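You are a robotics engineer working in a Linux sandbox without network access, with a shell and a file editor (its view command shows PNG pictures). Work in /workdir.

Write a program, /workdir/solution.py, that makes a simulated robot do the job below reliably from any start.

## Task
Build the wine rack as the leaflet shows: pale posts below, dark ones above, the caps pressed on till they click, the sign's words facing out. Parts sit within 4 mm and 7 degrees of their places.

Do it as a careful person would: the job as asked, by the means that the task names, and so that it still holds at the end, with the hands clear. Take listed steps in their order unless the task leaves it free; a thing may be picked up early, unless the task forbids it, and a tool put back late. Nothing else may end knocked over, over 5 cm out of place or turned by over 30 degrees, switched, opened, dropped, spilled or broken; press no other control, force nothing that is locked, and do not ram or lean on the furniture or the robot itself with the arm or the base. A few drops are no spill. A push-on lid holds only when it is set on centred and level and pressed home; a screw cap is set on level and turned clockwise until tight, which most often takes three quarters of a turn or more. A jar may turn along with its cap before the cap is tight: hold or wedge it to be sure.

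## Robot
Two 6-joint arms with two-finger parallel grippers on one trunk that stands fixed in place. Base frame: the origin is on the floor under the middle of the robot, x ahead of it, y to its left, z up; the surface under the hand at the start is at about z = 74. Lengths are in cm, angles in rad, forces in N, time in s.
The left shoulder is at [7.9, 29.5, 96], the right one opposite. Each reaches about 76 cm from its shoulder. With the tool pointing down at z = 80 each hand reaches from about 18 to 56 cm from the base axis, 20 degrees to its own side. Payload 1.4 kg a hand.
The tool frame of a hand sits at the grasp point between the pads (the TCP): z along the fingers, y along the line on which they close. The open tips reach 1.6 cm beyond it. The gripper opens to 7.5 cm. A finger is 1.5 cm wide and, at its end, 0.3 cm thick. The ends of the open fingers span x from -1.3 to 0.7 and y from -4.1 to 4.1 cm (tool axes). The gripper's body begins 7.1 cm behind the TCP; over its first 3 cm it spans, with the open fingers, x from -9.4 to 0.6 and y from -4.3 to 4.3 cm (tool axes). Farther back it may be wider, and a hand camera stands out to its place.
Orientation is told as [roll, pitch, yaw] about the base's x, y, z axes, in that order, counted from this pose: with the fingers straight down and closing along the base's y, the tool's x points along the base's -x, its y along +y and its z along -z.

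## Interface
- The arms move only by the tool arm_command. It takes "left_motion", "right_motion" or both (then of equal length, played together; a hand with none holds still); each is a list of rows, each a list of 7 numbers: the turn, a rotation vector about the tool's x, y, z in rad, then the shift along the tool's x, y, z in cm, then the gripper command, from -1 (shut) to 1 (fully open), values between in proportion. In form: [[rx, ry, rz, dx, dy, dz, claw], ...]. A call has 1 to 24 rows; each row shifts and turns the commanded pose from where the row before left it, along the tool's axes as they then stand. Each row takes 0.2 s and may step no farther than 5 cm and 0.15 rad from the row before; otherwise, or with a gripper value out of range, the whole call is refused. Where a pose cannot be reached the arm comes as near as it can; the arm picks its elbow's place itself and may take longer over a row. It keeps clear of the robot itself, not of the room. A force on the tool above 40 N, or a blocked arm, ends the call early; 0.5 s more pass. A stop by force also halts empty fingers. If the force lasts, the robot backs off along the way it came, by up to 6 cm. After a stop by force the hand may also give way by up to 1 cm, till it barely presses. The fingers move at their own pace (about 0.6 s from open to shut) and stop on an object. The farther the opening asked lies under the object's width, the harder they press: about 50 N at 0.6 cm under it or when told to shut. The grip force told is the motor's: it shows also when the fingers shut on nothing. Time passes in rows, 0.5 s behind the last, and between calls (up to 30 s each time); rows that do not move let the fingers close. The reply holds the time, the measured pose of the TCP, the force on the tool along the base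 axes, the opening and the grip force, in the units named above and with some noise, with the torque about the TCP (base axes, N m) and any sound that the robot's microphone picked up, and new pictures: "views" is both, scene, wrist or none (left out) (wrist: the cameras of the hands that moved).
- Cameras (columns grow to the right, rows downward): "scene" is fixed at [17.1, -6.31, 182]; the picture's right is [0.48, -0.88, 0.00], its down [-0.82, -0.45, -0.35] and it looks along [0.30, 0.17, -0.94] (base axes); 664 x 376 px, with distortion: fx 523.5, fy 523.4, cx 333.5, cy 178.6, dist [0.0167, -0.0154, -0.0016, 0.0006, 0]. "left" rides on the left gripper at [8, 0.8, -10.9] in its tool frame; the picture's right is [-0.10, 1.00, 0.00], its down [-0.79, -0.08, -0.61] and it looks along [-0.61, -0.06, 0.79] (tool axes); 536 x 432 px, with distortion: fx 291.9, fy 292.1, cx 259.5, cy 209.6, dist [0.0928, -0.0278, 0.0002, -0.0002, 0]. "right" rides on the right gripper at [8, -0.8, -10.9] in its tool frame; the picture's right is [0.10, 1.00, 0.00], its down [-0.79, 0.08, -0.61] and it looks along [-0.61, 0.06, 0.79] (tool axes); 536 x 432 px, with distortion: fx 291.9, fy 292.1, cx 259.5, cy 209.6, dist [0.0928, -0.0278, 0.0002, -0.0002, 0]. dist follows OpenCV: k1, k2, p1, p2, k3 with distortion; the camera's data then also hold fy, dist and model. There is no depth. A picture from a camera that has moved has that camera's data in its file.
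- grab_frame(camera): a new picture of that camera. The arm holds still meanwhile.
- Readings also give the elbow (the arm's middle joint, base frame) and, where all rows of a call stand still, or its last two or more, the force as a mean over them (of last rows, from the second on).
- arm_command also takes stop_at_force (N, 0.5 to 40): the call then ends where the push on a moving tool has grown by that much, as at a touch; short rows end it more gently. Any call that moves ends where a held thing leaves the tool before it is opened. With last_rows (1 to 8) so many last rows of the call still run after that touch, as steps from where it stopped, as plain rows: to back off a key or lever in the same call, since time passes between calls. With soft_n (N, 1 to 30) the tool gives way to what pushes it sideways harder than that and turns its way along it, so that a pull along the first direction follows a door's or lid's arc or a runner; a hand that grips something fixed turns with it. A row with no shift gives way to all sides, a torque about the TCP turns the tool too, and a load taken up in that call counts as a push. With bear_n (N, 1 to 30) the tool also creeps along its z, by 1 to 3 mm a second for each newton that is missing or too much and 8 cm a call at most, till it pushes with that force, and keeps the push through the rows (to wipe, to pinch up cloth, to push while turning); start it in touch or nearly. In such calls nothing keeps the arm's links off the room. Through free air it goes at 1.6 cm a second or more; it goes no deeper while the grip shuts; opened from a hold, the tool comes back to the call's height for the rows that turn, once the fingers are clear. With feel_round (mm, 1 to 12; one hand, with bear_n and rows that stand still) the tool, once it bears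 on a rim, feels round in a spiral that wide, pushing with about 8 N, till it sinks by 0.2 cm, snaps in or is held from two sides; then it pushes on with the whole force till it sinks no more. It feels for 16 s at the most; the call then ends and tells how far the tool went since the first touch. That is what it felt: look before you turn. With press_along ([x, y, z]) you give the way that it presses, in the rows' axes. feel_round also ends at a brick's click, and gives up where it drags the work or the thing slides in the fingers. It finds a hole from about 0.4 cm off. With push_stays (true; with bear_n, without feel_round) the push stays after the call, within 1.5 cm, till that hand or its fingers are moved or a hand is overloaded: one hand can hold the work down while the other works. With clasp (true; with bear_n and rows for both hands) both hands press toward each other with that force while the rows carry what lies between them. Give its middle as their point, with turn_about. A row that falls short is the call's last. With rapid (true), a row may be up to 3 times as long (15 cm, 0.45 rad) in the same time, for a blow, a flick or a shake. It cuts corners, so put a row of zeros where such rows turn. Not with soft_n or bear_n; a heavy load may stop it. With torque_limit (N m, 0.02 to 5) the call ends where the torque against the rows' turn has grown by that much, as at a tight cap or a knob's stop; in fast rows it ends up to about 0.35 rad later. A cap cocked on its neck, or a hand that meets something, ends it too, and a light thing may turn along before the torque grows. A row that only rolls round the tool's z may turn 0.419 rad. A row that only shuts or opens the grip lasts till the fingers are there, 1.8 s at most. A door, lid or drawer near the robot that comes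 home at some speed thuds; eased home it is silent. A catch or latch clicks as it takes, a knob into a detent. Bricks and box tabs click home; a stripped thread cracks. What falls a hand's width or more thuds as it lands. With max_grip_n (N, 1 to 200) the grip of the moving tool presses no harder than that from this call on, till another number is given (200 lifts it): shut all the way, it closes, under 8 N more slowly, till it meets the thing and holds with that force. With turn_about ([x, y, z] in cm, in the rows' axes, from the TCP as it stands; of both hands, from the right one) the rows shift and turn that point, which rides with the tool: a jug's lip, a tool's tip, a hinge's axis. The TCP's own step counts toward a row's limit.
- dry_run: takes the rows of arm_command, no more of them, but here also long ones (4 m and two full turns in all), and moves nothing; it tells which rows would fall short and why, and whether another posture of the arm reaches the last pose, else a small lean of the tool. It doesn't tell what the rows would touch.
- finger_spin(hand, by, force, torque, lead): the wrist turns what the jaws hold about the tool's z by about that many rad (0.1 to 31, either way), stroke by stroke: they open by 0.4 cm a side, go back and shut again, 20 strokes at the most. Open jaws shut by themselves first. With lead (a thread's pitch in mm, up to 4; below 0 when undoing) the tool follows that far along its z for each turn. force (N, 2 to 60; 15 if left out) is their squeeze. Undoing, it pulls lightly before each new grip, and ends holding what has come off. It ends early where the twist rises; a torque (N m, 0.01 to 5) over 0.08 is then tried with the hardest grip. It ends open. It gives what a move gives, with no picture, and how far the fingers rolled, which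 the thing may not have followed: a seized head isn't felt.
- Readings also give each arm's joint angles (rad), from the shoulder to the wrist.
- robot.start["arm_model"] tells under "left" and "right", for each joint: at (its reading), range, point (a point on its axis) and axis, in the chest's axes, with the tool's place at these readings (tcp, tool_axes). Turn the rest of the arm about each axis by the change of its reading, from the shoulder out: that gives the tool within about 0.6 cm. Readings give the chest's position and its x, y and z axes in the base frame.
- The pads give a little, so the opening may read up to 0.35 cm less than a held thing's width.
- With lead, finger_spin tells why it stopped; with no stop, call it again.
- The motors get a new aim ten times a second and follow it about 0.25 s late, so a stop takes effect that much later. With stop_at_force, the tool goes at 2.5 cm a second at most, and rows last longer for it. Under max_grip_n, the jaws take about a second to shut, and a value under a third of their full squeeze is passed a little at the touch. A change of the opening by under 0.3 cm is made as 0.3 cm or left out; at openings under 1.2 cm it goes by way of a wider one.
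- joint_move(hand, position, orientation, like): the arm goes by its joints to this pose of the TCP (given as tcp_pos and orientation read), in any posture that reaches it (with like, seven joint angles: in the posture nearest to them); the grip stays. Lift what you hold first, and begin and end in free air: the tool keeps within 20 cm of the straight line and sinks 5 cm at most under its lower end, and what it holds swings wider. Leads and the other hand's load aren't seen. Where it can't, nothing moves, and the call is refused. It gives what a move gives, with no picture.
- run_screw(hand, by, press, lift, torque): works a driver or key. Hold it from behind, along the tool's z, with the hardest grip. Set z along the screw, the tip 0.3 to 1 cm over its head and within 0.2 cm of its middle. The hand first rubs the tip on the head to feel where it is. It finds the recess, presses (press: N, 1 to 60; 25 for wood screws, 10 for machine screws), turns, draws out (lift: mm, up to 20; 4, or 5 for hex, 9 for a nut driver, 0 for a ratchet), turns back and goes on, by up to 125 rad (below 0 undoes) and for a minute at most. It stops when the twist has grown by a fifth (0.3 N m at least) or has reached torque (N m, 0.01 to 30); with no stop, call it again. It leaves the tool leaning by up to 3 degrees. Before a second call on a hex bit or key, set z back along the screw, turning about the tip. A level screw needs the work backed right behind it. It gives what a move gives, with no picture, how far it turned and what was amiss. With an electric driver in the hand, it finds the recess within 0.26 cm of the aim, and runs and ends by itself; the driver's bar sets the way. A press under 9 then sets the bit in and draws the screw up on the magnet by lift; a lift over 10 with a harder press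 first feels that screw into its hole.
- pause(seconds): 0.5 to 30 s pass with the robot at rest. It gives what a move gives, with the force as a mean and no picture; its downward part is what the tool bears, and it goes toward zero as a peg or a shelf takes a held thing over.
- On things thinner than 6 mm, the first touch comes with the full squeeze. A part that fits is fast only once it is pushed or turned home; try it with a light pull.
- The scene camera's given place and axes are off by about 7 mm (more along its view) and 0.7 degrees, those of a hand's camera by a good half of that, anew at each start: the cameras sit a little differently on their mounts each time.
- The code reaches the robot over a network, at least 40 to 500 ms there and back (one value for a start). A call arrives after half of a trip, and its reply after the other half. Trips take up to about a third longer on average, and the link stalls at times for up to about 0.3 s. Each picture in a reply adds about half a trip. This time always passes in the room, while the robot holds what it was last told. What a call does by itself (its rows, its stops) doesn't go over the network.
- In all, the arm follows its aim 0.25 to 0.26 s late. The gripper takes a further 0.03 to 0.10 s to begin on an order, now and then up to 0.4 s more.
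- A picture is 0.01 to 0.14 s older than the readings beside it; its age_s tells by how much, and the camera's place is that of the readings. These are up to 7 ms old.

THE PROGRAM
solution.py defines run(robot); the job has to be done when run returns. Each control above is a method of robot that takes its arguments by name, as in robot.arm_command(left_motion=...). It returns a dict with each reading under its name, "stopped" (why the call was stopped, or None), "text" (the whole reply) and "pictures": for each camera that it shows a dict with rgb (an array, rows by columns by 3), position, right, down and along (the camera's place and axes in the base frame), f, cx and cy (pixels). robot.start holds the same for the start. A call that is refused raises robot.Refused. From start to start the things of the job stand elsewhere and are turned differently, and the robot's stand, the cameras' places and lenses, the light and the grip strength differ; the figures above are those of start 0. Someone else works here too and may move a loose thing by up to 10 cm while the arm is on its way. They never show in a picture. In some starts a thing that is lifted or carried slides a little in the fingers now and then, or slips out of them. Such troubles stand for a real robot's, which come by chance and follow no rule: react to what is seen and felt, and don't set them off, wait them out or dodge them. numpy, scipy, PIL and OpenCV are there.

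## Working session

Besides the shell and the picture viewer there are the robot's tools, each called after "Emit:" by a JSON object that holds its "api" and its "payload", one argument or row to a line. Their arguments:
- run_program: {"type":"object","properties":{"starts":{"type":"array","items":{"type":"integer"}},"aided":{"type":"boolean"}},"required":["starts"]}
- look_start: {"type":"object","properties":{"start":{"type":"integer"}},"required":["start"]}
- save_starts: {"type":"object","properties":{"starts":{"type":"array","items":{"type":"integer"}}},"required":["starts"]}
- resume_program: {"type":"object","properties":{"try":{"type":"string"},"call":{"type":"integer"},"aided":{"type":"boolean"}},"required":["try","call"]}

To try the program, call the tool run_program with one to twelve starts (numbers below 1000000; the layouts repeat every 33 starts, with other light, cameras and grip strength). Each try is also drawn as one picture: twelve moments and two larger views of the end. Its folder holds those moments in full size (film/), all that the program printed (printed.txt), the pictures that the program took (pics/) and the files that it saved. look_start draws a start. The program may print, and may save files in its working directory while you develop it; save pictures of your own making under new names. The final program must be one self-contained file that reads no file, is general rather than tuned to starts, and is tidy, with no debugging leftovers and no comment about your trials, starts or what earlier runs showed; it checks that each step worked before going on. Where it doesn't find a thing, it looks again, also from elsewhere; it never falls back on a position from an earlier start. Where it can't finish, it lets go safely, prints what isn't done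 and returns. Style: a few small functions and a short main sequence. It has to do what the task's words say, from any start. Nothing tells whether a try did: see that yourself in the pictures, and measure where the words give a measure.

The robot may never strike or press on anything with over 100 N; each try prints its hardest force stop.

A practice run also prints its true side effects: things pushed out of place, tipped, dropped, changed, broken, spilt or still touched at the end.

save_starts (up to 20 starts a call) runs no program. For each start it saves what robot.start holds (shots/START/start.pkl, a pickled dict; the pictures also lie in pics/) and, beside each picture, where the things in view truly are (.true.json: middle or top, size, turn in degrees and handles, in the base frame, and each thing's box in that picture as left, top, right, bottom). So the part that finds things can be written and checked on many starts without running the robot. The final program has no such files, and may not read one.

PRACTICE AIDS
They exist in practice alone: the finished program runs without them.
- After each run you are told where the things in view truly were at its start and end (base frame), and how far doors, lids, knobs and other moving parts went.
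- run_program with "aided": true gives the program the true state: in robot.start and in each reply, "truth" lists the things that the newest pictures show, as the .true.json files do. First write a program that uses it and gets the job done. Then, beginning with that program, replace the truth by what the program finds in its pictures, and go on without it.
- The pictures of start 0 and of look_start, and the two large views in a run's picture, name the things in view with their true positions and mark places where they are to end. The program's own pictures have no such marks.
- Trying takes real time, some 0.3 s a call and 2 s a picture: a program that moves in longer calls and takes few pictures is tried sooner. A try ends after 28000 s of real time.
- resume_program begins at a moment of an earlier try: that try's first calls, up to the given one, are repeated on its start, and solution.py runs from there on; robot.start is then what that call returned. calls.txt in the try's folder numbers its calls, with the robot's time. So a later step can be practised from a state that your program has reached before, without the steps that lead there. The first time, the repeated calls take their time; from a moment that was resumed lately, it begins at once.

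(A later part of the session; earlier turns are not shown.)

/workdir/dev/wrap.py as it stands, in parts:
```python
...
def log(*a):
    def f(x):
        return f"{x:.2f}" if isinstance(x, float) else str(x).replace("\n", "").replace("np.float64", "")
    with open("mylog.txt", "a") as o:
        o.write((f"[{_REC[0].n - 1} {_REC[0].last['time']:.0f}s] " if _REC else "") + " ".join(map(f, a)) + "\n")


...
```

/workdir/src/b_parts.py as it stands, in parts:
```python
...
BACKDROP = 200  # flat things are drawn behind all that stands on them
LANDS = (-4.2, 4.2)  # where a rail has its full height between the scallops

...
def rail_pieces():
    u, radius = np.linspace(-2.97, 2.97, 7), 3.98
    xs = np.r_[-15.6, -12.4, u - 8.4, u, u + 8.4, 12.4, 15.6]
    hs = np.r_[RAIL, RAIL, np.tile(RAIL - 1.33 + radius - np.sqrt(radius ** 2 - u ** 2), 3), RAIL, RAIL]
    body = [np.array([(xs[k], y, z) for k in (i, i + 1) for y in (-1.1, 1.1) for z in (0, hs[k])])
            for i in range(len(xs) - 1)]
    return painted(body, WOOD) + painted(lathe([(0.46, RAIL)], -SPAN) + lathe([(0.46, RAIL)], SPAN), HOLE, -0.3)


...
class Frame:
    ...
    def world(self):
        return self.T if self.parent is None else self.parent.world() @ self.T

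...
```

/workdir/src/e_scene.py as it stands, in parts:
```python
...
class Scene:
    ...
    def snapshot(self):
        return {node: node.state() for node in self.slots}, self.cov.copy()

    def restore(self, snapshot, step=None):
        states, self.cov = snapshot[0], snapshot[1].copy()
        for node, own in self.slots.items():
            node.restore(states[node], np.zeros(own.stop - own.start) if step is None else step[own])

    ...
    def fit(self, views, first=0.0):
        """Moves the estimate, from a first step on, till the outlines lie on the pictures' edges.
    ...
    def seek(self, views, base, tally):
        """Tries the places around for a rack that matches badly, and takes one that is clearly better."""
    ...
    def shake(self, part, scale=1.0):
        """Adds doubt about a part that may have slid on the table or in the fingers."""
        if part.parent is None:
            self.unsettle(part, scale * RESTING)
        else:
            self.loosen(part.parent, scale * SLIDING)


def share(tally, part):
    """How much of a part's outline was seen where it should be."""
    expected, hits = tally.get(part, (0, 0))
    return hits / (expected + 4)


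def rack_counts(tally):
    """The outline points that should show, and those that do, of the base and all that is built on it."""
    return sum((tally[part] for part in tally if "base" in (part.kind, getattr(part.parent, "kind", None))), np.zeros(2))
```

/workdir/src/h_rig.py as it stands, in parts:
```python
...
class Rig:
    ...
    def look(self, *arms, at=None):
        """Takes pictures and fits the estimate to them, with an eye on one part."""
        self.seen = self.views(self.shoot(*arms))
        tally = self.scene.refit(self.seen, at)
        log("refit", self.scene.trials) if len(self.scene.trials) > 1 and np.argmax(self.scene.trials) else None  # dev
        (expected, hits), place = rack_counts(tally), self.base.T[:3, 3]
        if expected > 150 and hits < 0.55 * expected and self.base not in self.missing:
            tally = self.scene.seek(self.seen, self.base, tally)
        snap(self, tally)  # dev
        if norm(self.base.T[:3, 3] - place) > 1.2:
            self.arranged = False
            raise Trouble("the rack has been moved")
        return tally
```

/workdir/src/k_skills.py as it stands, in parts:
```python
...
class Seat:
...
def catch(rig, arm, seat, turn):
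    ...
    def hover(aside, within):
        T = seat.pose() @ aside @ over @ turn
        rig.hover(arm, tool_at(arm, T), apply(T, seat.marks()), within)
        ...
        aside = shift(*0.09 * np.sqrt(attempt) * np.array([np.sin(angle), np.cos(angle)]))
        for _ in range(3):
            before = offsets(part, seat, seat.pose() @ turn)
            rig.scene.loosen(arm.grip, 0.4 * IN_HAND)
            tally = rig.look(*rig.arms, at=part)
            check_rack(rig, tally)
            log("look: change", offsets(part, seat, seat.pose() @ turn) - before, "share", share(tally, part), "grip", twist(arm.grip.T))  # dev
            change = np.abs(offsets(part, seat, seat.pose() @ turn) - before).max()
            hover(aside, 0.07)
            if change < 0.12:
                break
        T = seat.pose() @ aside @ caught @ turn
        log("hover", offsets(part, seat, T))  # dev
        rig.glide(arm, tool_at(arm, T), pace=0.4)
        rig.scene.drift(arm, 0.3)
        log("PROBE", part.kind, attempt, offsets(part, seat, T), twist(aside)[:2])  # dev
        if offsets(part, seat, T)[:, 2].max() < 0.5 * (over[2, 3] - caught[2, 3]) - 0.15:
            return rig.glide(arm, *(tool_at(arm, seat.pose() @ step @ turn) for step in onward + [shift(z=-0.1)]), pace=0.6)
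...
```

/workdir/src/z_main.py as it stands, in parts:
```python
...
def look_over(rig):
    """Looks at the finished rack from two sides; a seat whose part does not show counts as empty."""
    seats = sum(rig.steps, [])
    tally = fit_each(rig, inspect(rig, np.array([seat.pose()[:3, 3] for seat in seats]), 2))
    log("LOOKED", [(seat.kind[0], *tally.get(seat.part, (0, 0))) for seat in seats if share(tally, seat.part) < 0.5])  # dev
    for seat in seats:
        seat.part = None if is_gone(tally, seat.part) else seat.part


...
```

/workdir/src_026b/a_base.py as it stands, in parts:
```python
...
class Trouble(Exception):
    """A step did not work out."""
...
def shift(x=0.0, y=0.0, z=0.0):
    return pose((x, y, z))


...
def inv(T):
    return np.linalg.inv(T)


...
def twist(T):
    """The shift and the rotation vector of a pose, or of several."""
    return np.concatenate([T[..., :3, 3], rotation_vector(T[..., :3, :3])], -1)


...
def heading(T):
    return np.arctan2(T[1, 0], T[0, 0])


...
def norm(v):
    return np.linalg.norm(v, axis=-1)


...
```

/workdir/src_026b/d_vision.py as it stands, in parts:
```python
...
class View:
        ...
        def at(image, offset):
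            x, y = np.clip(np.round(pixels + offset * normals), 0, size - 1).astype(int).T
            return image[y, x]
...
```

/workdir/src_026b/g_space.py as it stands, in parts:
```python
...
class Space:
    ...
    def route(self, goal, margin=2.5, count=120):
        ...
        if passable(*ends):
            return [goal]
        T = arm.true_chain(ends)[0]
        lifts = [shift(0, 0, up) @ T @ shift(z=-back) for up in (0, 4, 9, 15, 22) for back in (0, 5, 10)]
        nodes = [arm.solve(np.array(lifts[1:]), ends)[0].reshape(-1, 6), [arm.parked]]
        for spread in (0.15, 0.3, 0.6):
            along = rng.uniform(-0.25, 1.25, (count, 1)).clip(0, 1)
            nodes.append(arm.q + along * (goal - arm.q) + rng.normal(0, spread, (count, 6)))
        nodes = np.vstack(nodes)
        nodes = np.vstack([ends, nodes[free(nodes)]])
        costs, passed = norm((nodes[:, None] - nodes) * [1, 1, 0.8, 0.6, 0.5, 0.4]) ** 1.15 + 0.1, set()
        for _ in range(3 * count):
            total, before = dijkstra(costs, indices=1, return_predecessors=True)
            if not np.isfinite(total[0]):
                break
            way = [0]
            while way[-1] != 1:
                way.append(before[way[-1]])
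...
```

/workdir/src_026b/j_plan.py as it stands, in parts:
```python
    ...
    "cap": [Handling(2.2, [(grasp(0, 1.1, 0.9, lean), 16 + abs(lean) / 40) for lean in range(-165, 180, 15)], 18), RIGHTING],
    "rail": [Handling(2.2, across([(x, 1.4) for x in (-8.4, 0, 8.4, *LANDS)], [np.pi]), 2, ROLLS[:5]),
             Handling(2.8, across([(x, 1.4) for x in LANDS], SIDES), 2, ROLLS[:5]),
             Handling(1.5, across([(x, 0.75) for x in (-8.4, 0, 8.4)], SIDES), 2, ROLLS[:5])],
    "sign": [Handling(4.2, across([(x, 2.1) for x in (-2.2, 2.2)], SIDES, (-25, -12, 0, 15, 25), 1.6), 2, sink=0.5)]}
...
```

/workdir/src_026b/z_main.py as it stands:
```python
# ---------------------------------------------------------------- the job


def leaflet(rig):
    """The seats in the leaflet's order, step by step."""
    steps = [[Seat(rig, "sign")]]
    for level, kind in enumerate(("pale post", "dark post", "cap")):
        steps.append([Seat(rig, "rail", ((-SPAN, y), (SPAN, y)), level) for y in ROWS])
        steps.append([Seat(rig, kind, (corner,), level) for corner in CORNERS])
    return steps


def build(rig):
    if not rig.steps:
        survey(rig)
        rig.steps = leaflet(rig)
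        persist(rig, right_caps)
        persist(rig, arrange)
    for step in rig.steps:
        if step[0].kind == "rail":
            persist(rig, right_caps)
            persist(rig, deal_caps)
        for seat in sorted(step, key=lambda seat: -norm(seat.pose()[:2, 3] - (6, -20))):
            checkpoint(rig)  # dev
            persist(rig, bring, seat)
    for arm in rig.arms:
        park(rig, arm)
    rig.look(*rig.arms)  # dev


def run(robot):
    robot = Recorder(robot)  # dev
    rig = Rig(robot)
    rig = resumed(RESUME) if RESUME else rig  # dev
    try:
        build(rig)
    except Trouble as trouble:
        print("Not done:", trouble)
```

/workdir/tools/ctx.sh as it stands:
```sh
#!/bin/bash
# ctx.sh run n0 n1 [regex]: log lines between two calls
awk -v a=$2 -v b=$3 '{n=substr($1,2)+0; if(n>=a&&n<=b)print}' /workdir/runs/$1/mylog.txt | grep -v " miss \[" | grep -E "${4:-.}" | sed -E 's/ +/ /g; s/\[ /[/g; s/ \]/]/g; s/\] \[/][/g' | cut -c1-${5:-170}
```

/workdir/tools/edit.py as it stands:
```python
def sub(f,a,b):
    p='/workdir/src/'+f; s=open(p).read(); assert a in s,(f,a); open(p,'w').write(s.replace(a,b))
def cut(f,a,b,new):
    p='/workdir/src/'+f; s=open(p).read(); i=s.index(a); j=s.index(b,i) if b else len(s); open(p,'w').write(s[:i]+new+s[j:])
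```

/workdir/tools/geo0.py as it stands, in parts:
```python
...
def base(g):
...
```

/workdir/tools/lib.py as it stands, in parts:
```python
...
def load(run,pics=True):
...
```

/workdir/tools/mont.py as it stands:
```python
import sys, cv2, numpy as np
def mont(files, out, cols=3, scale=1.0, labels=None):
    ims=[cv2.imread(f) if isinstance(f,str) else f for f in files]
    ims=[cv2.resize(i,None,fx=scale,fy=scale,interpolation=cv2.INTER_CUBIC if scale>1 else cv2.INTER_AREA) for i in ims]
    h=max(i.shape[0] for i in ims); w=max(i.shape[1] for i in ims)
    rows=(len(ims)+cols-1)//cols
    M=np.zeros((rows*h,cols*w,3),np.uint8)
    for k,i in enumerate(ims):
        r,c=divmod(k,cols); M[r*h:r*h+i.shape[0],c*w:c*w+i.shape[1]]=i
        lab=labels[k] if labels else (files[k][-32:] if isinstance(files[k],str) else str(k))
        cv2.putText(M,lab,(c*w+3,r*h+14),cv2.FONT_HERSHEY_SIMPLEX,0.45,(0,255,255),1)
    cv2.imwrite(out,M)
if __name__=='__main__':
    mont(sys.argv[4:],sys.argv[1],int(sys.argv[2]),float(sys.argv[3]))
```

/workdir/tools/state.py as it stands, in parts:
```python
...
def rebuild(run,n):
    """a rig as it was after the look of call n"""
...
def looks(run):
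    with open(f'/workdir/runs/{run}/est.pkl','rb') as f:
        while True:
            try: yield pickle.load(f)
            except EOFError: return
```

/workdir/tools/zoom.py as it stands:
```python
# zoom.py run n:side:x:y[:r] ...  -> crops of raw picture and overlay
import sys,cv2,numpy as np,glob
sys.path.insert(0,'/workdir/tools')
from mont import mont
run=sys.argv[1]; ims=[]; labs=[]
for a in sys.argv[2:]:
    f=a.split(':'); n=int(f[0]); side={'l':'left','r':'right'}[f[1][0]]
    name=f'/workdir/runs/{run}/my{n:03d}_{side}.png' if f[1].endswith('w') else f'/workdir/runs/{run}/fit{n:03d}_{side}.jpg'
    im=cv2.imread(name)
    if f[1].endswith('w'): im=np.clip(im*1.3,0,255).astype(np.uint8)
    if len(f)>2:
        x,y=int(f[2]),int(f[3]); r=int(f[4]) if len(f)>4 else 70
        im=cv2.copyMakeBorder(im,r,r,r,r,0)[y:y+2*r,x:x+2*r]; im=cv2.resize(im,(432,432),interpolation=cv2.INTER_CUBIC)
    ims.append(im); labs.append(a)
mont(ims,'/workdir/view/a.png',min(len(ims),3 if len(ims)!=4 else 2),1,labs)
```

View /workdir/view/a.png

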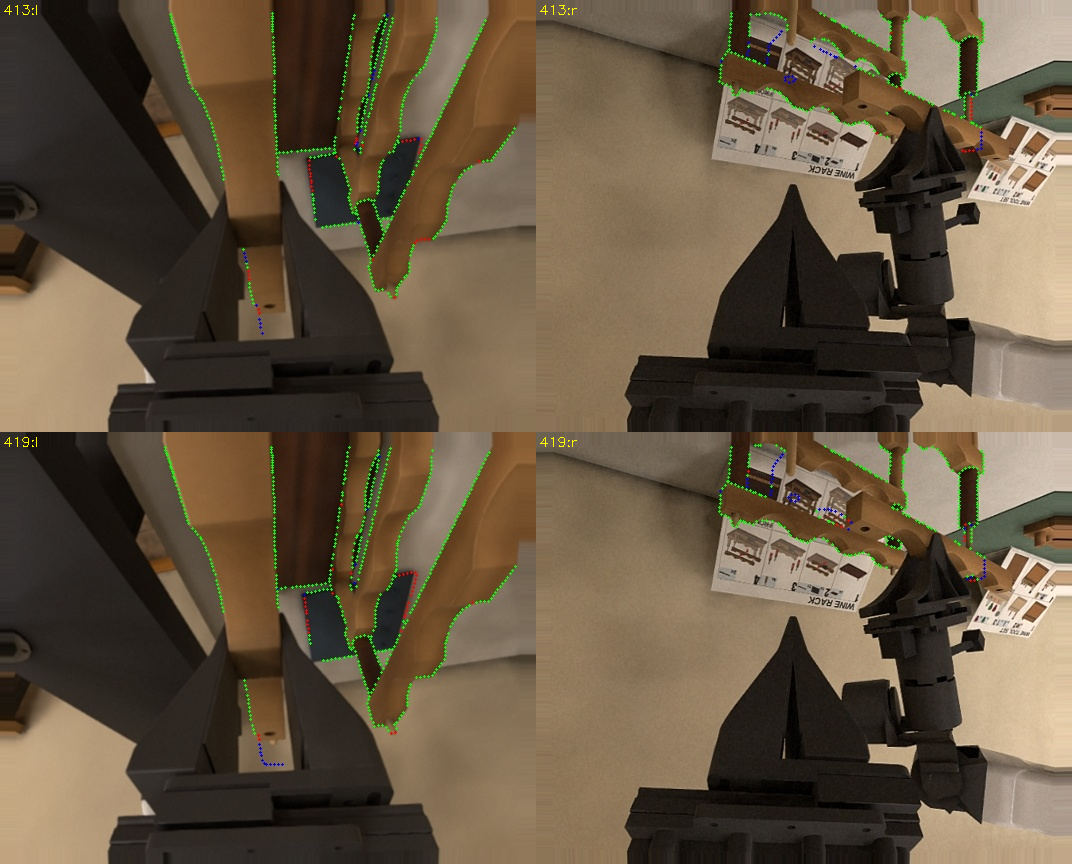

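```bash
cd /workdir && cat src/e_scene.py; python3 - <<'E'
import sys; sys.path.insert(0,'/workdir/tools')
from state import *
for n,parts,arms in looks('029_start38'):
    if n in (21,40) or 340<n<410: print(n,[(T[:2,3].round(1).tolist(),round(np.degrees(heading(T)))) for k,T,st,t in parts if k=='rail' and st not in('seated',)][-2:])
L=load('029_start38',False)
last=None
for d in L[:410]:
    t=[(tuple(np.round(t['centre'][:2],0)),round(t['yaw'])) for t in d.get('truth') or [] if t['name']=='scalloped rail' and t['centre'][0]>50 and t['centre'][2]<76]
    if t and t!=last and (d['n']<20 or d['n']>330): print(d['n'],[(float(a[0]),float(a[1]),b) for a,b in t]); last=t
E
```

```text
# ---------------------------------------------------------------- the estimate of arms, cameras and parts

RESTING = np.array([1, 1, 0.03, 0.002, 0.002, 0.05])  # doubt about a part on the table, for 1 cm
SLIDING = np.array([0.8, 0.03, 0.6, 0.015, 0.1, 0.015])  # how far a held part may slide, in the tool's axes
MODEL_DOUBT = np.diag([0.015] * 3 + [0.001] * 3) ** 2  # what one picture cannot tell of a part


class Scene:
    """A Kalman filter over the arms' errors, the cameras' mounts and the poses of all parts."""

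    def __init__(self):
        self.slots, self.cov, self.parts = {}, np.zeros((0, 0)), []

    def doubt(self, node, spread):
        """Forgets how well a thing is known, and takes this spread instead."""
        if node not in self.slots:
            self.slots[node] = slice(len(self.cov), len(self.cov) + len(spread))
            self.cov = np.pad(self.cov, (0, len(spread)))
        own = self.slots[node]
        self.cov[own], self.cov[:, own] = 0, 0
        self.loosen(node, spread)

    def loosen(self, node, spread):
        own = self.slots[node]
        self.cov[own, own] += np.diag(np.square(spread))

    def unsettle(self, part, spread):
        """Adds doubt about a part along the base's axes."""
        own, axes = self.slots[part], np.kron(np.eye(2), part.world()[:3, :3])
        self.cov[own, own] += axes.T @ np.diag(np.square(spread)) @ axes

    def drift(self, arm, moved, scale=1.0):
        """An arm has moved by so many rad: the part of its error that depends on the posture fades."""
        kept = np.exp(-moved / 0.8 - 0.1)
        fade = np.ones(len(self.cov))
        fade[self.slots[arm]][DRIFT] = kept
        self.cov *= np.outer(fade, fade)
        arm.errors[DRIFT] *= kept
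        fresh = np.zeros(len(ARM_DOUBT))
        fresh[DRIFT] = scale * ARM_DOUBT[DRIFT] * np.sqrt(1 - kept ** 2)
        self.loosen(arm, fresh)

    def slopes(self, node):
        """How a thing moves with each number of the estimate."""
        J = np.zeros((6, len(self.cov)))
        while node is not None:
            J[:, self.slots[node]] = node.slopes()
            node = node.parent
        return J

    def links(self, edges):
        """For each part in a view: its points, and how it moves against the camera."""
        camera = self.slopes(edges.view.camera)
        return [(edges.parts[n], edges.owner == n, self.slopes(edges.parts[n]) - camera)
                for n in np.unique(edges.owner)]

    def spread(self, edges):
        """By how many pixels each outline point may be off."""
        slopes, variance = edges.place()[1], np.zeros(len(edges.owner))
        for _, own, J in self.links(edges):
            variance[own] = ((slopes[own] @ (J @ self.cov @ J.T)) * slopes[own]).sum(1)
        return np.sqrt(variance)

    def equations(self, matches, tolerance):
        H, b = np.zeros_like(self.cov), np.zeros(len(self.cov))
        for edges in matches:
            miss, slopes = edges.misses()
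            scale = np.maximum(0.6, edges.reach * tolerance)
            weight = edges.good / (1 + (miss / scale) ** 2) ** 2 / (1.5 * scale) ** 2
            for part, own, J in self.links(edges):
                weighted, frame = slopes[own].T * weight[own], part.slopes()
                A = weighted @ slopes[own]
                damp = J.T @ inv(np.eye(6) + A @ frame @ MODEL_DOUBT @ frame.T)
                H, b = H + damp @ A @ J, b + damp @ weighted @ miss[own]
        return H, b

    def snapshot(self):
        return {node: node.state() for node in self.slots}, self.cov.copy()

    def restore(self, snapshot, step=None):
        states, self.cov = snapshot[0], snapshot[1].copy()
        for node, own in self.slots.items():
            node.restore(states[node], np.zeros(own.stop - own.start) if step is None else step[own])

    def measure(self, J, miss, spread):
        """Takes in a measurement that the estimate misses by so much."""
        gain = self.cov @ J.T @ inv(J @ self.cov @ J.T + np.diag(np.square(spread)))
        self.restore(self.snapshot(), -gain @ miss)
        self.cov -= gain @ J @ self.cov

    def measure_mount(self, camera, pixel):
        """Sets a camera's mount by the pixel at which it sees the shut fingers' tip."""
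        def tip(step):
            return camera.project(camera.T @ pose(step[:3], step[3:]), FINGERTIP)[0]
        J = np.zeros((2, len(self.cov)))
        J[:, self.slots[camera]] = np.transpose([(tip(e * 1e-3) - tip(-e * 1e-3)) / 2e-3 for e in np.eye(6)])
        if norm(tip(np.zeros(6)) - pixel) < 30:
            self.measure(J, tip(np.zeros(6)) - pixel, [1.0, 1.2])

    def fit(self, views, first=0.0):
        """Moves the estimate, from a first step on, till the outlines lie on the pictures' edges.

        Gives for each part how many outline points should show, and how many of them do."""
        before, step, gain, tally = self.snapshot(), np.zeros(len(self.cov)) + first, np.eye(len(self.cov)), {}
        self.restore(before, step)
        for shrink in 0.45 ** np.arange(5):
            matches = [view.outline(self.parts) for view in views]
            matches = [edges for edges in matches if edges is not None and len(edges.owner)]
            for edges in matches:
                edges.search(np.maximum(3, shrink * np.minimum(3 * self.spread(edges) + 2, 60)))
            for tolerance in (0.7, 0.35, 0.2):
                H, b = self.equations(matches, tolerance)
                gain = inv(np.eye(len(H)) + self.cov @ H)
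                step = gain @ self.cov @ (H @ step - b)
                self.restore(before, step)
            if all(edges.reach.max() <= 4 for edges in matches):
                break
        self.cov = gain @ self.cov
        self.cov = (self.cov + self.cov.T) / 2
        for edges in matches:
            edges.view.T, edges.view.edges = edges.view.camera.world(), edges
            hit = edges.good & (np.abs(edges.misses()[0]) < 1.5)
            for part, own, _ in self.links(edges):
                tally[part] = tally.get(part, 0) + np.array([own.sum(), hit[own].sum()])
        return tally

    def refit(self, views, focus):
        """Fits the pictures; where they match badly, it begins anew with more doubt about the arms and one part."""
        before, trials, rng = self.snapshot(), [], np.random.default_rng(0)
        for attempt in range(9):
            self.restore(before)
            for view in views if attempt else []:
                self.drift(view.camera.parent, 1.0, 3)
            if attempt and focus:
                self.shake(focus)
            first = rng.multivariate_normal(np.zeros(len(self.cov)), self.cov - before[1], method="eigh", check_valid="ignore")
            tally = self.fit(views, first * (attempt > 1))
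            (expected, hits), own = sum(tally.values(), np.zeros(2)), tally.get(focus, (0, 0))
            gain = hits - expected / 3 + 3 * own[1] - own[0]
            trials.append((gain - bool(attempt) * (15 + 0.08 * abs(gain)), tally, self.snapshot()))
            if hits >= 0.6 * expected and (focus is None or share(tally, focus) > (0.4 if attempt else 0.68)):
                break
        _, tally, state = max(trials, key=lambda trial: trial[0])
        self.trials = [round(trial[0]) for trial in trials]  # dev
        self.restore(state)
        return tally

    def seek(self, views, base, tally):
        """Tries the places around for a rack that matches badly, and takes one that is clearly better."""
        before = self.snapshot()
        best = max(rack_counts(tally) @ (-0.5, 1), 0) + 30, tally, before
        for x, y in sorted(itertools.product(np.linspace(-9, 9, 7), repeat=2), key=norm):
            self.restore(before)
            base.T = base.T @ shift(x, y)
            self.shake(base, 1.2)
            tally = self.fit([copy.copy(view) for view in views])
            best = max(best, (rack_counts(tally) @ (-0.5, 1), tally, self.snapshot()), key=lambda trial: trial[0])
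            if rack_counts(best[1]) @ (-0.7, 1) > 0:
                break
        self.restore(best[2])
        log("SEEK", rack_counts(best[1]), twist(inv(before[0][base]) @ base.T))  # dev
        return best[1]

    def shake(self, part, scale=1.0):
        """Adds doubt about a part that may have slid on the table or in the fingers."""
        if part.parent is None:
            self.unsettle(part, scale * RESTING)
        else:
            self.loosen(part.parent, scale * SLIDING)


def share(tally, part):
    """How much of a part's outline was seen where it should be."""
    expected, hits = tally.get(part, (0, 0))
    return hits / (expected + 4)


def rack_counts(tally):
    """The outline points that should show, and those that do, of the base and all that is built on it."""
    return sum((tally[part] for part in tally if "base" in (part.kind, getattr(part.parent, "kind", None))), np.zeros(2))
21 [([54.3, 22.2], 101), ([45.8, 45.4], 88)]
345 [([54.3, 22.2], 101), ([45.8, 45.4], 88)]
351 [([54.3, 22.2], 101), ([45.8, 45.4], 88)]
355 [([54.3, 22.2], 101), ([45.8, 45.4], 88)]
363 [([54.3, 22.2], 101), ([45.8, 45.4], 88)]
368 [([54.3, 22.2], 101), ([45.8, 45.4], 88)]
373 [([54.3, 22.2], 101), ([45.8, 45.3], 88)]
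383 [([54.3, 22.2], 101), ([42.6, 4.2], -97)]
385 [([54.3, 22.2], 101), ([42.4, 4.5], -97)]
393 [([54.3, 22.2], 101), ([42.2, 4.4], -97)]
399 [([54.0, 23.8], 100)]
401 [([54.0, 24.0], 100)]
409 [([30.3, 5.6], -97)]
0 [(54.0, 22.0, -80)]
397 [(52.0, 30.0, -80)]
398 [(52.0, 32.0, -80)]
```

```bash
cd /workdir && cat > /tmp/e.py <<'E'
import sys; sys.path.insert(0,'/workdir/tools')
from edit import *
cut('e_scene.py','    def seek(','    def shake(','''    def seek(self, views, part, tally, offsets):
        """Tries other places for a part that matches badly, and takes one that is clearly better."""
        before = self.snapshot()
        best = max(counts(tally, part) @ (-0.5, 1), 0) + 8 + 0.07 * counts(tally, part)[0], tally, before
        for offset in offsets:
            self.restore(before)
            part.T = part.T @ shift(*offset)
            self.shake(part, 1.2)
            tally = self.fit([copy.copy(view) for view in views])
            best = max(best, (counts(tally, part) @ (-0.5, 1), tally, self.snapshot()), key=lambda trial: trial[0])
            log("  tried", offset, counts(tally, part)) if part.kind == "rail" else None  # dev
            if best[2] is not before and counts(best[1], part) @ (-0.7, 1) > 0:
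                break
        self.restore(best[2])
        log("SEEK", part.kind, counts(best[1], part), twist(inv(before[0][part]) @ part.T)) if best[2] is not before else None  # dev
        return best[1]

''')
cut('e_scene.py','def rack_counts(',None,'''def counts(tally, whole):
    """The outline points that should show, and those that do, of a part and all that is built on it."""
    return sum((tally[part] for part in tally if whole in (part, part.parent)), np.zeros(2))
''')
sub('h_rig.py','''        (expected, hits), place = rack_counts(tally), self.base.T[:3, 3]
        if expected > 150 and hits < 0.55 * expected and self.base not in self.missing:
            tally = self.scene.seek(self.seen, self.base, tally)
''','''        (expected, hits), place = counts(tally, self.base), self.base.T[:3, 3]
        if expected > 150 and hits < 0.55 * expected and self.base not in self.missing:
            tally = self.scene.seek(self.seen, self.base, tally, sorted(itertools.product(range(-9, 10, 3), repeat=2), key=norm))
        if at and at.kind == "rail" and share(tally, at) < 0.78:
            tally = self.scene.seek(self.seen, at, tally, [(-SCALLOP, 0), (SCALLOP, 0)])
''')
sub('k_skills.py','rack_counts(tally)','counts(tally, rig.base)')
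sub('k_skills.py','''            hover(aside, 0.07)
''','''            if change > 5:
                raise Trouble(f"the {part.kind} is held otherwise than was thought")
            hover(aside, 0.07)
''')
sub('b_parts.py','''LANDS = (-4.2, 4.2)  # where a rail has its full height between the scallops''','''SCALLOP, LANDS = 8.4, (-4.2, 4.2)  # from scallop to scallop; where a rail has its full height between them''')
sub('b_parts.py','u - 8.4, u, u + 8.4','u - SCALLOP, u, u + SCALLOP')
sub('j_plan.py','(-8.4, 0, 8.4, *LANDS)','(-SCALLOP, 0, SCALLOP, *LANDS)')
sub('j_plan.py','(-8.4, 0, 8.4)','(-SCALLOP, 0, SCALLOP)')
E
python3 /tmp/e.py; grep -n "rack_counts" src/*.py dev/*.py; grep -n "def shift" -A3 src/a_base.py; cat > tools/t33.py <<'E'
import sys; sys.path.insert(0,'/workdir/tools')
from state import *
run=sys.argv[1]; n0,n1=map(int,sys.argv[2:4])
for n,parts,arms in list(looks(run)):
    if not n0<=n<=n1: continue
    rig=rebuild(run,n)
    held=[a.load for a in rig.arms if a.load and a.load.kind=='rail']
    near=[p for p in rig.scene.parts if p.kind=='rail' and p.parent is None and min(norm(a.world()[:3,3]-p.T[:3,3]) for a in rig.arms)<11]
    for p in held or near[:1]:
        rig.scene.shake(p,.3)
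        tally=rig.scene.fit(rig.seen)
        if share(tally,p)<.78:
            print(n,'held' if held else 'table',tally.get(p)); rig.scene.seek(rig.seen,p,tally,[(-8.4,0),(8.4,0)])
E
cd tools; OMP_NUM_THREADS=1 python3 t33.py 029_start38 0 422 2>&1 | tr '\n' ' ' | sed -E 's/ +/ /g; s/ ([0-9]+ (held|table))/\n\1/g'
```

```text
30:def shift(x=0.0, y=0.0, z=0.0):
31-    return pose((x, y, z))
32-
33-
120 held [135 105] tried (-8.4, 0) [131. 89.] tried (8.4, 0) [130. 108.]
399 table [137 107] tried (-8.4, 0) [161. 85.] tried (8.4, 0) [127. 120.] SEEK rail [127. 120.] [ 8.21 0.02 0. -0. 0. 0. ]
401 table [146 116] tried (-8.4, 0) [142. 74.] tried (8.4, 0) [133. 127.]
409 held [190 128] tried (-8.4, 0) [180. 157.] SEEK rail [180. 157.] [-8.4 0. -0. -0. 0. 0. ]
413 held [172 122] tried (-8.4, 0) [175. 157.] SEEK rail [175. 157.] [-8.4 0. 0. -0. 0. -0. ]
419 held [185 134] tried (-8.4, 0) [173. 153.] SEEK rail [173. 153.] [-8.4 0. 0. -0. 0. 0. ]
421 held [182 119] tried (-8.4, 0) [182. 153.] SEEK rail [182. 153.] [-8.4 0. -0. -0. 0. -0. ] 
```

```bash
cd /workdir/tools; export OMP_NUM_THREADS=1; f(){ for r in "$@"; do echo "== $r"; python3 t33.py $r 0 2000 2>&1 | tr '\n' ' ' | sed -E 's/ +/ /g; s/ ([0-9]+ (held|table))/\n\1/g; s/tried \([-0-9., ]*\)//g'; echo; done; }; (f 029_start41 029_start44 > /tmp/a.txt) & f 029_start47 029_start51 > /tmp/b.txt; wait; cat /tmp/a.txt /tmp/b.txt | cut -c1-130
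```

```text
== 029_start41
405 table [94 70]  [84. 57.]  [91. 45.] 
== 029_start44
109 held [303 229]  [233. 124.]  [178. 87.]
115 held [304 238]  [232. 126.]  [176. 88.]
120 held [295 225]  [225. 126.]  [170. 79.]
143 held [251 154]  [216. 123.]  [230. 77.]
148 held [256 149]  [212. 119.]  [232. 78.]
156 held [229 134]  [212. 113.]  [175. 53.]
430 held [261 204]  [218. 119.]  [185. 91.]
461 table [127 87]  [111. 69.]  [104. 68.] 
== 029_start47

== 029_start51
```

```bash
cd /workdir; tools/ctx.sh 029_start38 715 752 . 170 | grep -v "look:" | head -40; grep -A3 LOOKED runs/029_start4[1457]/mylog.txt runs/029_start51/mylog.txt runs/029_start38/mylog.txt | grep LOOKED | cut -c1-200
```

```text
[715 1664s] checkpoint
[715 1664s] CARRY cap [23.6 -38.06 74.] to [40.6 -9.47 99.06] right grasp 0 way 6 cost 2.32 2.15
[715 1664s] move right 3 [25.56 -38.38 80.36]
[721 1678s] gripped cap 2.08 [0.15 0.14 0.19 -0. 0. -0.]
[722 1680s] move right 3 [40.57 -9.77 104.86]
[723 1685s] TROUBLE a pose was out of reach
[724 1686s] move left 1 [24.98 34.29 102.23]
[726 1690s] aligned left [-0.12 -0.61 0.85 -0.58 -0.33 -0.33]
[726 1690s] DELIVER cap right 1.95
[726 1690s] move right 1 [40.57 -9.77 104.86]
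[728 1693s] aligned right [-0.01 -0.41 -0.46 0.6 0.27 0.06]
[728 1693s] viewpoint left 4.61 [-15. 12.] 29.00 1.00
[728 1693s] move left 2 [25.7 -6.41 108.58]
[735 1710s] hover [[0.03 -0.07 1.71][0.03 -0.07 1.71]]
[736 1712s] PROBE cap 0 [[0.08 0.11 0.17][0.08 0.11 0.17]][0. 0.]
[738 1717s] push 18 [-0.7 -0.1 -0.7] heard: snap
[739 1718s] SEATED? [[-0.08 0.03 0.03][-0.08 0.03 0.03]] share 0.62 click grip [-0.14 -0. -0.01 0. 0.01 0.]
[741 1723s] checkpoint
[741 1723s] CARRY cap [21.55 -27.5 74.01] to [28.55 -7.94 98.96] right grasp 0 way 3 cost 4.20 2.12
[741 1723s] move left 2 [25. 34.27 102.2]
[742 1727s] move right 2 [22.54 -25.78 80.37]
[747 1740s] gripped cap 2.06 [0.19 0.11 0.33 -0.01 0.01 -0.]
[748 1742s] move right 3 [28.62 -8.24 104.75]
[749 1747s] TROUBLE a pose was out of reach
[750 1748s] move left 1 [24.93 34.28 102.18]
[752 1751s] aligned left [-0.04 -0.06 0.44 0. 0.17 0.21]
[752 1751s] DELIVER cap right 1.95
[752 1751s] move right 1 [28.62 -8.24 104.75]
runs/029_start41/mylog.txt:[522 1176s] LOOKED [('s', np.int64(13), np.int64(8))]
runs/029_start44/mylog.txt:[598 1262s] LOOKED [('p', 0, 0), ('p', np.int64(2), np.int64(2))]
runs/029_start45/mylog.txt:[601 1282s] LOOKED [('s', 0, 0), ('r', np.int64(61), np.int64(12))]
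runs/029_start47/mylog.txt:[526 1201s] LOOKED [('s', 0, 0), ('c', np.int64(51), np.int64(26))]
runs/029_start51/mylog.txt:[503 1041s] LOOKED [('s', np.int64(1), np.int64(1))]
runs/029_start38/mylog.txt:[774 1803s] LOOKED [('s', np.int64(3), np.int64(2)), ('p', np.int64(3), np.int64(3))]
```

```bash
cd /workdir; python3 - <<'E'
import sys; sys.path.insert(0,'/workdir/tools')
from lib import *
L=load('029_start38',False)
for n in (722,723,724,748,749):
    d=L[n]; print(n,d['right_tcp_pos'],d['right_joint angles'],len(d['kw'].get('right_motion',[])),[l for l in d['text'].splitlines() if 'reach' in l])
E
python3 tools/zoom.py 029_start45 599:l 601:r 2>/dev/null || ls runs/029_start45/fit59[5-9]* runs/029_start45/fit60*
```

```text
722 [23.55, -38.24, 79.77] [-0.314, 0.548, 0.0, 2.093, 0.913, 1.669, -0.178] 4 []
723 [38.8, -18.28, 106.14] [0.099, 0.194, 0.0, 1.356, 1.524, 1.312, 1.765] 22 ['right hand out of reach, approached as far as the arm can: row 16 (row 16: joint 4 at its end (1 is at the shoulder); short by 1.0 cm and 0.035 rad)']
724 [38.72, -18.46, 106.46] [0.094, 0.185, 0.0, 1.354, 1.527, 1.312, 1.763] 1 []
748 [22.01, -27.49, 79.71] [0.515, 0.41, 0.0, 2.346, 0.77, 1.784, -0.538] 4 []
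749 [26.61, -12.96, 105.02] [0.36, -0.047, 0.0, 1.662, 1.527, 1.297, 1.524] 24 ['right hand out of reach, approached as far as the arm can: row 19 (row 19: joint 4 at its end (1 is at the shoulder); short by 1.3 cm and 0.07 rad)']
runs/029_start45/fit599_right.jpg
runs/029_start45/fit601_left.jpg
runs/029_start45/fit605_left.jpg
runs/029_start45/fit605_right.jpg
```

```bash
cd /workdir; python3 - <<'E'
import sys; sys.path.insert(0,'/workdir/tools')
from edit import *
sub('g_space.py',"        nodes = np.vstack(nodes)\n","        nodes = np.clip(np.vstack(nodes), *(arm.range + [0.07, -0.07]).T)\n")
E
python3 tools/zoom.py 029_start45 599:r 601:l; tools/ctx.sh 029_start45 596 606
```

```text
[596 1270s] viewpoint left 6.88 [-60. 37.] 36.00 0.53
[596 1270s] viewpoint right 6.32 [75. 50.] 36.00 0.68
[596 1270s] move right 1 [35.8 -14.23 107.42]
[599 1277s] viewpoint left 7.19 [-75. 37.] 36.00 0.53
[599 1277s] viewpoint right 9.00 [45. 50.] 36.00 0.53
[599 1277s] move left 1 [35.44 11.02 104.97]
[601 1282s] LOOKED [('s', 0, 0), ('r', np.int64(61), np.int64(12))]
[602 1283s] move right 1 [24.93 -33.84 102.07]
[603 1286s] move left 1 [25.47 34.06 102.2]
```

View /workdir/view/a.png

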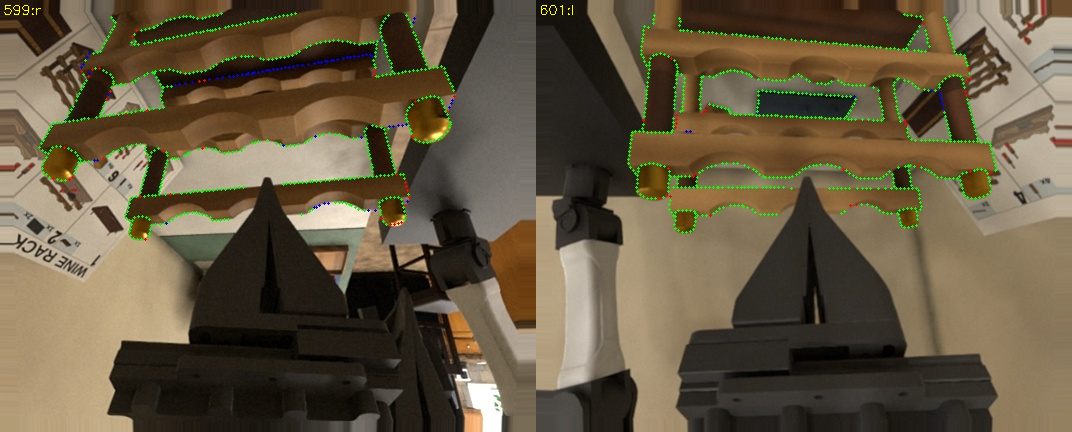

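```bash
cd /workdir; python3 - <<'E'
import sys; sys.path.insert(0,'/workdir/tools')
from edit import *
sub('z_main.py','''    """Looks at the finished rack from two sides; a seat whose part does not show counts as empty."""
    seats = sum(rig.steps, [])
''','''    """Looks from two sides at the parts that nothing holds down; a seat whose part does not show counts as empty."""
    seats = rig.steps[0] + rig.steps[-2] + rig.steps[-1]
''')
E
cat tools/build.py; python3 tools/build.py dev; python3 -m pyflakes solution.py 2>/dev/null | head; cat dev/wrap.py | head -70
```

```text
import sys,glob
# build.py            -> final solution.py from src/ (lines ending in "# dev" dropped)
# build.py dev [x.py] -> src/ + dev/wrap.py (+ x.py)
dev=len(sys.argv)>1
parts=[open(f).read().rstrip('\n')+'\n' for f in sorted(glob.glob('/workdir/src/*.py'))]
if dev: parts+=[open('/workdir/dev/wrap.py').read()]+[open('/workdir/'+f).read() for f in sys.argv[1:] if f.endswith('.py')]
if dev: parts.append('run = guarded(run)\nRESUME = %r\n'%next(('/workdir/'+f for f in sys.argv[1:] if f.endswith('.pkl')),None))
else: parts=[''.join(l for l in p.splitlines(True) if not l.rstrip().endswith('# dev')) for p in parts]
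out='/workdir/solution.py'
open(out,'w').write('\n\n'.join(parts))
compile(open(out).read(),out,'exec'); print('built',sum(p.count('\n') for p in parts),'lines')
built 2439 lines
# ---------------------------------------------------------------- development only
import pickle as _pickle, time as _time, traceback as _tb


class Recorder:
    def __init__(s, robot):
        s.robot, s.start, s.Refused, s.n, s.truth = robot, robot.start, robot.Refused, 0, {}
        s.out = open("log.pkl", "wb")
        s.save("start", {}, robot.start)

    def save(s, name, kw, reply):
        d = {k: v for k, v in reply.items() if k != "pictures"}
        d["pics"] = {}
        for c, p in (reply.get("pictures") or {}).items():
            f = f"my{s.n:03d}_{c}.png"
            cv2.imwrite(f, p["rgb"][..., ::-1])
            d["pics"][c] = {**{k: v for k, v in p.items() if k != "rgb"}, "file": f}
        s.last = reply if 'time' in reply else s.last
        _pickle.dump((s.n, name, kw, d), s.out)
        s.out.flush()
        s.n += 1

    def __getattr__(s, name):
        def call(**kw):
            reply = getattr(s.robot, name)(**kw)
            s.save(name, kw, reply)
            return reply
        return call


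np.set_printoptions(precision=2, suppress=True, linewidth=200)
_REC = []
_old_init = Recorder.__init__
def _init(s, robot):
    _old_init(s, robot); _REC.append(s)
Recorder.__init__ = _init


def log(*a):
    def f(x):
        return f"{x:.2f}" if isinstance(x, float) else str(x).replace("\n", "").replace("np.float64", "")
    with open("mylog.txt", "a") as o:
        o.write((f"[{_REC[0].n - 1} {_REC[0].last['time']:.0f}s] " if _REC else "") + " ".join(map(f, a)) + "\n")


def snap(rig, tally):
    n = _REC[0].n - 1
    for v in rig.seen:
        im = np.clip(v.rgb[..., ::-1] * 1.25, 0, 255).astype(np.uint8)
        e = getattr(v, "edges", None)
        if e is not None:
            for q, d, g in zip(e.place()[0], e.misses()[0], e.good):
                cv2.circle(im, tuple(np.round(q).astype(int).tolist()), 1, (255, 0, 0) if not g else (0, 255, 0) if abs(d) < 1.5 else (0, 0, 255), -1)
        cv2.imwrite(f"fit{n:03d}_{v.camera.parent.side}.jpg", im)
    with open("est.pkl", "ab") as o:
        _pickle.dump((n, [(p.kind, p.world(), "loose" if p.parent is None else "seated" if p.parent is rig.base else "held", tally.get(p)) for p in rig.scene.parts],
                      [(a.errors.copy(), a.camera.T.copy(), a.bias.copy()) for a in rig.arms]), o)


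class _Pickler(_pickle.Pickler):
    def persistent_id(s, obj):
        if isinstance(obj, Recorder): return ("robot", "")
        if isinstance(obj, type) and globals().get(obj.__name__) is obj and obj.__module__ == __name__: return ("class", obj.__name__)
        if isinstance(obj, Shape): return ("shape", next(k for k, v in SHAPES.items() if v is obj))


class _Unpickler(_pickle.Unpickler):
    def persistent_load(s, pid):
        return _REC[0] if pid[0] == "robot" else globals()[pid[1]] if pid[0] == "class" else SHAPES[pid[1]]
```

Emit:
{"api": "run_program", "payload": {
  "starts": [36,42,43,48],
  "aided": true
}}

```text
start 36: the program ran to its end; ended at 1710 s after 696 calls; force stops 0; side effects: none; picture: runs/030_start36/film.png
truly, at the start (base frame, cm): rack base middle [48.6, 2.6, 77.0], turned 172.0 degrees; scalloped rail middle [33.0, 32.5, 75.4], turned -97.0 degrees; scalloped rail middle [40.1, 34.3, 75.4], turned -90.0 degrees; scalloped rail middle [45.9, 34.9, 75.4], turned -91.0 degrees; scalloped rail middle [50.6, 38.9, 75.4], turned -92.0 degrees; scalloped rail middle [56.4, 36.4, 75.4], turned -91.0 degrees; scalloped rail middle [63.8, 46.4, 75.4], turned -102.0 degrees; dark post middle [58.4, -19.3, 80.6], turned -92.0 degrees; dark post middle [58.2, -24.5, 80.6], turned -92.0 degrees; dark post middle [58.1, -29.7, 80.6], turned -92.0 degrees; dark post middle [57.9, -34.9, 80.6], turned -92.0 degrees; pale post middle [52.4, -19.1, 80.6], turned -92.0 degrees; pale post middle [52.2, -24.3, 80.6], turned -92.0 degrees; pale post middle [52.1, -29.5, 80.6], turned -92.0 degrees; pale post middle [51.9, -34.7, 80.6], turned -92.0 degrees; slate sign middle [36.7, -21.9, 76.5], turned -79.0 degrees
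truly, at the end (base frame, cm): rack base middle [44.1, 0.6, 77.0], turned 171.0 degrees; scalloped rail middle [44.8, 5.2, 77.2], turned 171.0 degrees; scalloped rail middle [43.1, -6.6, 77.2], turned -9.0 degrees; scalloped rail middle [44.8, 5.2, 87.4], turned -8.0 degrees; scalloped rail middle [43.0, -6.6, 87.4], turned 172.0 degrees; scalloped rail middle [44.8, 5.2, 97.6], turned 171.0 degrees; scalloped rail middle [43.0, -6.6, 97.6], turned 172.0 degrees; dark post middle [29.2, -4.5, 94.6], turned 17.0 degrees; dark post middle [31.0, 7.3, 94.6], turned -61.0 degrees; dark post middle [56.9, -8.6, 94.6], turned -101.0 degrees; dark post middle [58.6, 3.2, 94.6], turned -118.0 degrees; pale post middle [29.2, -4.5, 84.4], turned 39.0 degrees; pale post middle [31.0, 7.3, 84.4], turned -41.0 degrees; pale post middle [56.9, -8.7, 84.4], turned -159.0 degrees; pale post middle [58.7, 3.2, 84.4], turned -120.0 degrees; slate sign middle [45.5, 9.1, 77.9], turned 171.0 degrees
The rack is built.

start 42: the program ran to its end; ended at 556 s after 226 calls; force stops 0; side effects: none; picture: runs/030_start42/film.png
truly, at the start (base frame, cm): rack base middle [41.4, 3.2, 77.0], turned -171.0 degrees; scalloped rail middle [26.4, 36.0, 75.4], turned -84.0 degrees; scalloped rail middle [33.1, 43.0, 75.4], turned -90.0 degrees; scalloped rail middle [39.4, 39.4, 75.4], turned -89.0 degrees; scalloped rail middle [46.7, 40.7, 75.4], turned -92.0 degrees; scalloped rail middle [51.6, 40.3, 75.4], turned -88.0 degrees; scalloped rail middle [57.7, 41.2, 75.4], turned -95.0 degrees; dark post middle [55.0, -16.7, 80.6], turned -90.0 degrees; dark post middle [55.0, -21.9, 80.6], turned -90.0 degrees; dark post middle [55.0, -27.1, 80.6], turned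 -90.0 degrees; dark post middle [55.0, -32.3, 80.6], turned -90.0 degrees; pale post middle [49.0, -16.7, 80.6], turned -90.0 degrees; pale post middle [49.0, -21.9, 80.6], turned -90.0 degrees; pale post middle [49.0, -27.1, 80.6], turned -90.0 degrees; pale post middle [49.0, -32.3, 80.6], turned -90.0 degrees; slate sign middle [35.4, -27.1, 76.5], turned -94.0 degrees
truly, at the end (base frame, cm): rack base middle [39.2, 3.6, 77.0], turned 179.0 degrees; scalloped rail middle [26.4, 36.0, 75.4], turned -84.0 degrees; scalloped rail middle [33.1, 43.0, 75.4], turned -90.0 degrees; scalloped rail middle [39.4, 39.4, 75.4], turned -89.0 degrees; scalloped rail middle [46.7, 40.7, 75.4], turned -92.0 degrees; scalloped rail middle [51.6, 40.3, 75.4], turned -88.0 degrees; scalloped rail middle [57.7, 41.2, 75.4], turned -95.0 degrees; dark post middle [55.0, -16.7, 80.6], turned -90.0 degrees; dark post middle [55.0, -21.9, 80.6], turned -90.0 degrees; dark post middle [55.0, -27.1, 80.6], turned -90.0 degrees; dark post middle [55.0, -32.3, 80.6], turned -90.0 degrees; pale post middle [49.0, -16.7, 80.6], turned -90.0 degrees; pale post middle [49.0, -21.9, 80.6], turned -90.0 degrees; pale post middle [49.0, -27.1, 80.6], turned -90.0 degrees; pale post middle [49.0, -32.3, 80.6], turned -90.0 degrees; slate sign middle [31.2, -25.8, 74.5], turned -92.0 degrees
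Stopped: no sign can be reached
Not done: the sign of level 1, the rail at (-14.0, -4.65) of level 1, the rail at (-14.0, 7.35) of level 1, the pale post at (-14.0, -4.65) of level 1, the pale post at (-14.0, 7.35) of level 1, the pale post at (14.0, -4.65) of level 1, the pale post at (14.0, 7.35) of level 1, the rail at (-14.0, -4.65) of level 2, the rail at (-14.0, 7.35) of level 2, the dark post at (-14.0, -4.65) of level 2, the dark post at (-14.0, 7.35) of level 2, the dark post at (14.0, -4.65) of level 2, the dark post at (14.0, 7.35) of level 2, the rail at (-14.0, -4.65) of level 3, the rail at (-14.0, 7.35) of level 3, the cap at (-14.0, -4.65) of level 3, the cap at (-14.0, 7.35) of level 3, the cap at (14.0, -4.65) of level 3, the cap at (14.0, 7.35) of level 3

start 43: the program ran to its end; ended at 1531 s after 604 calls; force stops 0; side effects: none; picture: runs/030_start43/film.png
truly, at the start (base frame, cm): rack base middle [39.3, 9.0, 77.0], turned -90.0 degrees; scalloped rail middle [24.7, 30.5, 75.4], turned -88.0 degrees; scalloped rail middle [29.7, 42.7, 75.4], turned -89.0 degrees; scalloped rail middle [36.0, 42.7, 75.4], turned -93.0 degrees; scalloped rail middle [40.8, 42.5, 75.4], turned -90.0 degrees; scalloped rail middle [45.3, 44.2, 75.4], turned -87.0 degrees; scalloped rail middle [53.6, 44.5, 75.4], turned -89.0 degrees; dark post middle [48.4, -17.9, 80.6], turned -90.0 degrees; dark post middle [48.4, -23.1, 80.6], turned -90.0 degrees; dark post middle [48.4, -28.3, 80.6], turned -90.0 degrees; dark post middle [48.4, -33.5, 80.6], turned -90.0 degrees; pale post middle [42.4, -17.9, 80.6], turned -90.0 degrees; pale post middle [42.4, -23.1, 80.6], turned -90.0 degrees; pale post middle [42.4, -28.3, 80.6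], turned -90.0 degrees; pale post middle [42.4, -33.5, 80.6], turned -90.0 degrees; slate sign middle [27.1, -28.1, 76.5], turned -73.0 degrees
truly, at the end (base frame, cm): rack base middle [44.1, 6.2, 77.0], turned -114.0 degrees; scalloped rail middle [50.8, 3.2, 77.2], turned -115.0 degrees; scalloped rail middle [39.9, 8.0, 77.2], turned 66.0 degrees; scalloped rail middle [50.9, 3.1, 87.4], turned 66.0 degrees; scalloped rail middle [39.9, 8.0, 87.4], turned 66.0 degrees; scalloped rail middle [50.9, 3.2, 97.6], turned -114.0 degrees; scalloped rail middle [39.9, 8.1, 97.6], turned 66.0 degrees; dark post middle [56.6, 15.9, 94.6], turned -143.0 degrees; dark post middle [45.7, 20.9, 94.6], turned -2.0 degrees; dark post middle [34.1, -4.7, 94.6], turned -63.0 degrees; dark post middle [45.1, -9.6, 94.6], turned 16.0 degrees; pale post middle [56.6, 15.9, 84.4], turned 16.0 degrees; pale post middle [45.6, 20.8, 84.4], turned 13.0 degrees; pale post middle [34.1, -4.7, 84.4], turned 116.0 degrees; pale post middle [45.0, -9.6, 84.4], turned 56.0 degrees; slate sign middle [36.3, 9.6, 77.9], turned -114.0 degrees
The rack is built.

start 48: the program ran to its end; ended at 144 s after 65 calls; force stops 0; side effects: none; picture: runs/030_start48/film.png
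truly, at the start (base frame, cm): rack base middle [45.6, 4.4, 77.0], turned 15.0 degrees; scalloped rail middle [28.7, 39.6, 75.4], turned -86.0 degrees; scalloped rail middle [35.0, 41.1, 75.4], turned -91.0 degrees; scalloped rail middle [41.2, 43.6, 75.4], turned -94.0 degrees; scalloped rail middle [46.4, 48.0, 75.4], turned -90.0 degrees; scalloped rail middle [51.0, 38.3, 75.4], turned -88.0 degrees; scalloped rail middle [55.8, 44.0, 75.4], turned -90.0 degrees; dark post middle [51.9, -21.1, 80.6], turned -85.0 degrees; dark post middle [52.3, -26.3, 80.6], turned -85.0 degrees; dark post middle [52.8, -31.4, 80.6], turned -85.0 degrees; dark post middle [53.2, -36.6, 80.6], turned -85.0 degrees; pale post middle [45.9, -21.6, 80.6], turned -85.0 degrees; pale post middle [46.4, -26.8, 80.6], turned -85.0 degrees; pale post middle [46.8, -32.0, 80.6], turned -85.0 degrees; pale post middle [47.3, -37.1, 80.6], turned -85.0 degrees; slate sign middle [32.0, -24.2, 76.5], turned -86.0 degrees
truly, at the end (base frame, cm): rack base middle [40.2, 2.2, 77.0], turned -8.0 degrees; scalloped rail middle [28.7, 39.6, 75.4], turned -86.0 degrees; scalloped rail middle [35.0, 41.1, 75.4], turned -91.0 degrees; scalloped rail middle [41.2, 43.6, 75.4], turned -94.0 degrees; scalloped rail middle [46.4, 48.0, 75.4], turned -90.0 degrees; scalloped rail middle [51.0, 38.3, 75.4], turned -88.0 degrees; scalloped rail middle [55.8, 44.0, 75.4], turned -90.0 degrees; dark post middle [51.9, -21.1, 80.6], turned -85.0 degrees; dark post middle [52.3, -26.3, 80.6], turned -85.0 degrees; dark post middle [52.8, -31.4, 80.6], turned -85.0 degrees; dark post middle [53.2, -36.6, 80.6], turned -85.0 degrees; pale post middle [46.4, -26.8, 80.6], turned -85.0 degrees; pale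 post middle [46.8, -32.0, 80.6], turned -85.0 degrees; pale post middle [47.3, -37.1, 80.6], turned -85.0 degrees; slate sign middle [32.0, -24.2, 76.5], turned -86.0 degrees; brass cap middle [60.0, -18.5, 75.1], turned 152.0 degrees
Stopped: a pose was out of reach
Not done: the sign of level 1, the rail at (-14.0, -4.65) of level 1, the rail at (-14.0, 7.35) of level 1, the pale post at (-14.0, -4.65) of level 1, the pale post at (-14.0, 7.35) of level 1, the pale post at (14.0, -4.65) of level 1, the pale post at (14.0, 7.35) of level 1, the rail at (-14.0, -4.65) of level 2, the rail at (-14.0, 7.35) of level 2, the dark post at (-14.0, -4.65) of level 2, the dark post at (-14.0, 7.35) of level 2, the dark post at (14.0, -4.65) of level 2, the dark post at (14.0, 7.35) of level 2, the rail at (-14.0, -4.65) of level 3, the rail at (-14.0, 7.35) of level 3, the cap at (-14.0, -4.65) of level 3, the cap at (-14.0, 7.35) of level 3, the cap at (14.0, -4.65) of level 3, the cap at (14.0, 7.35) of level 3
```

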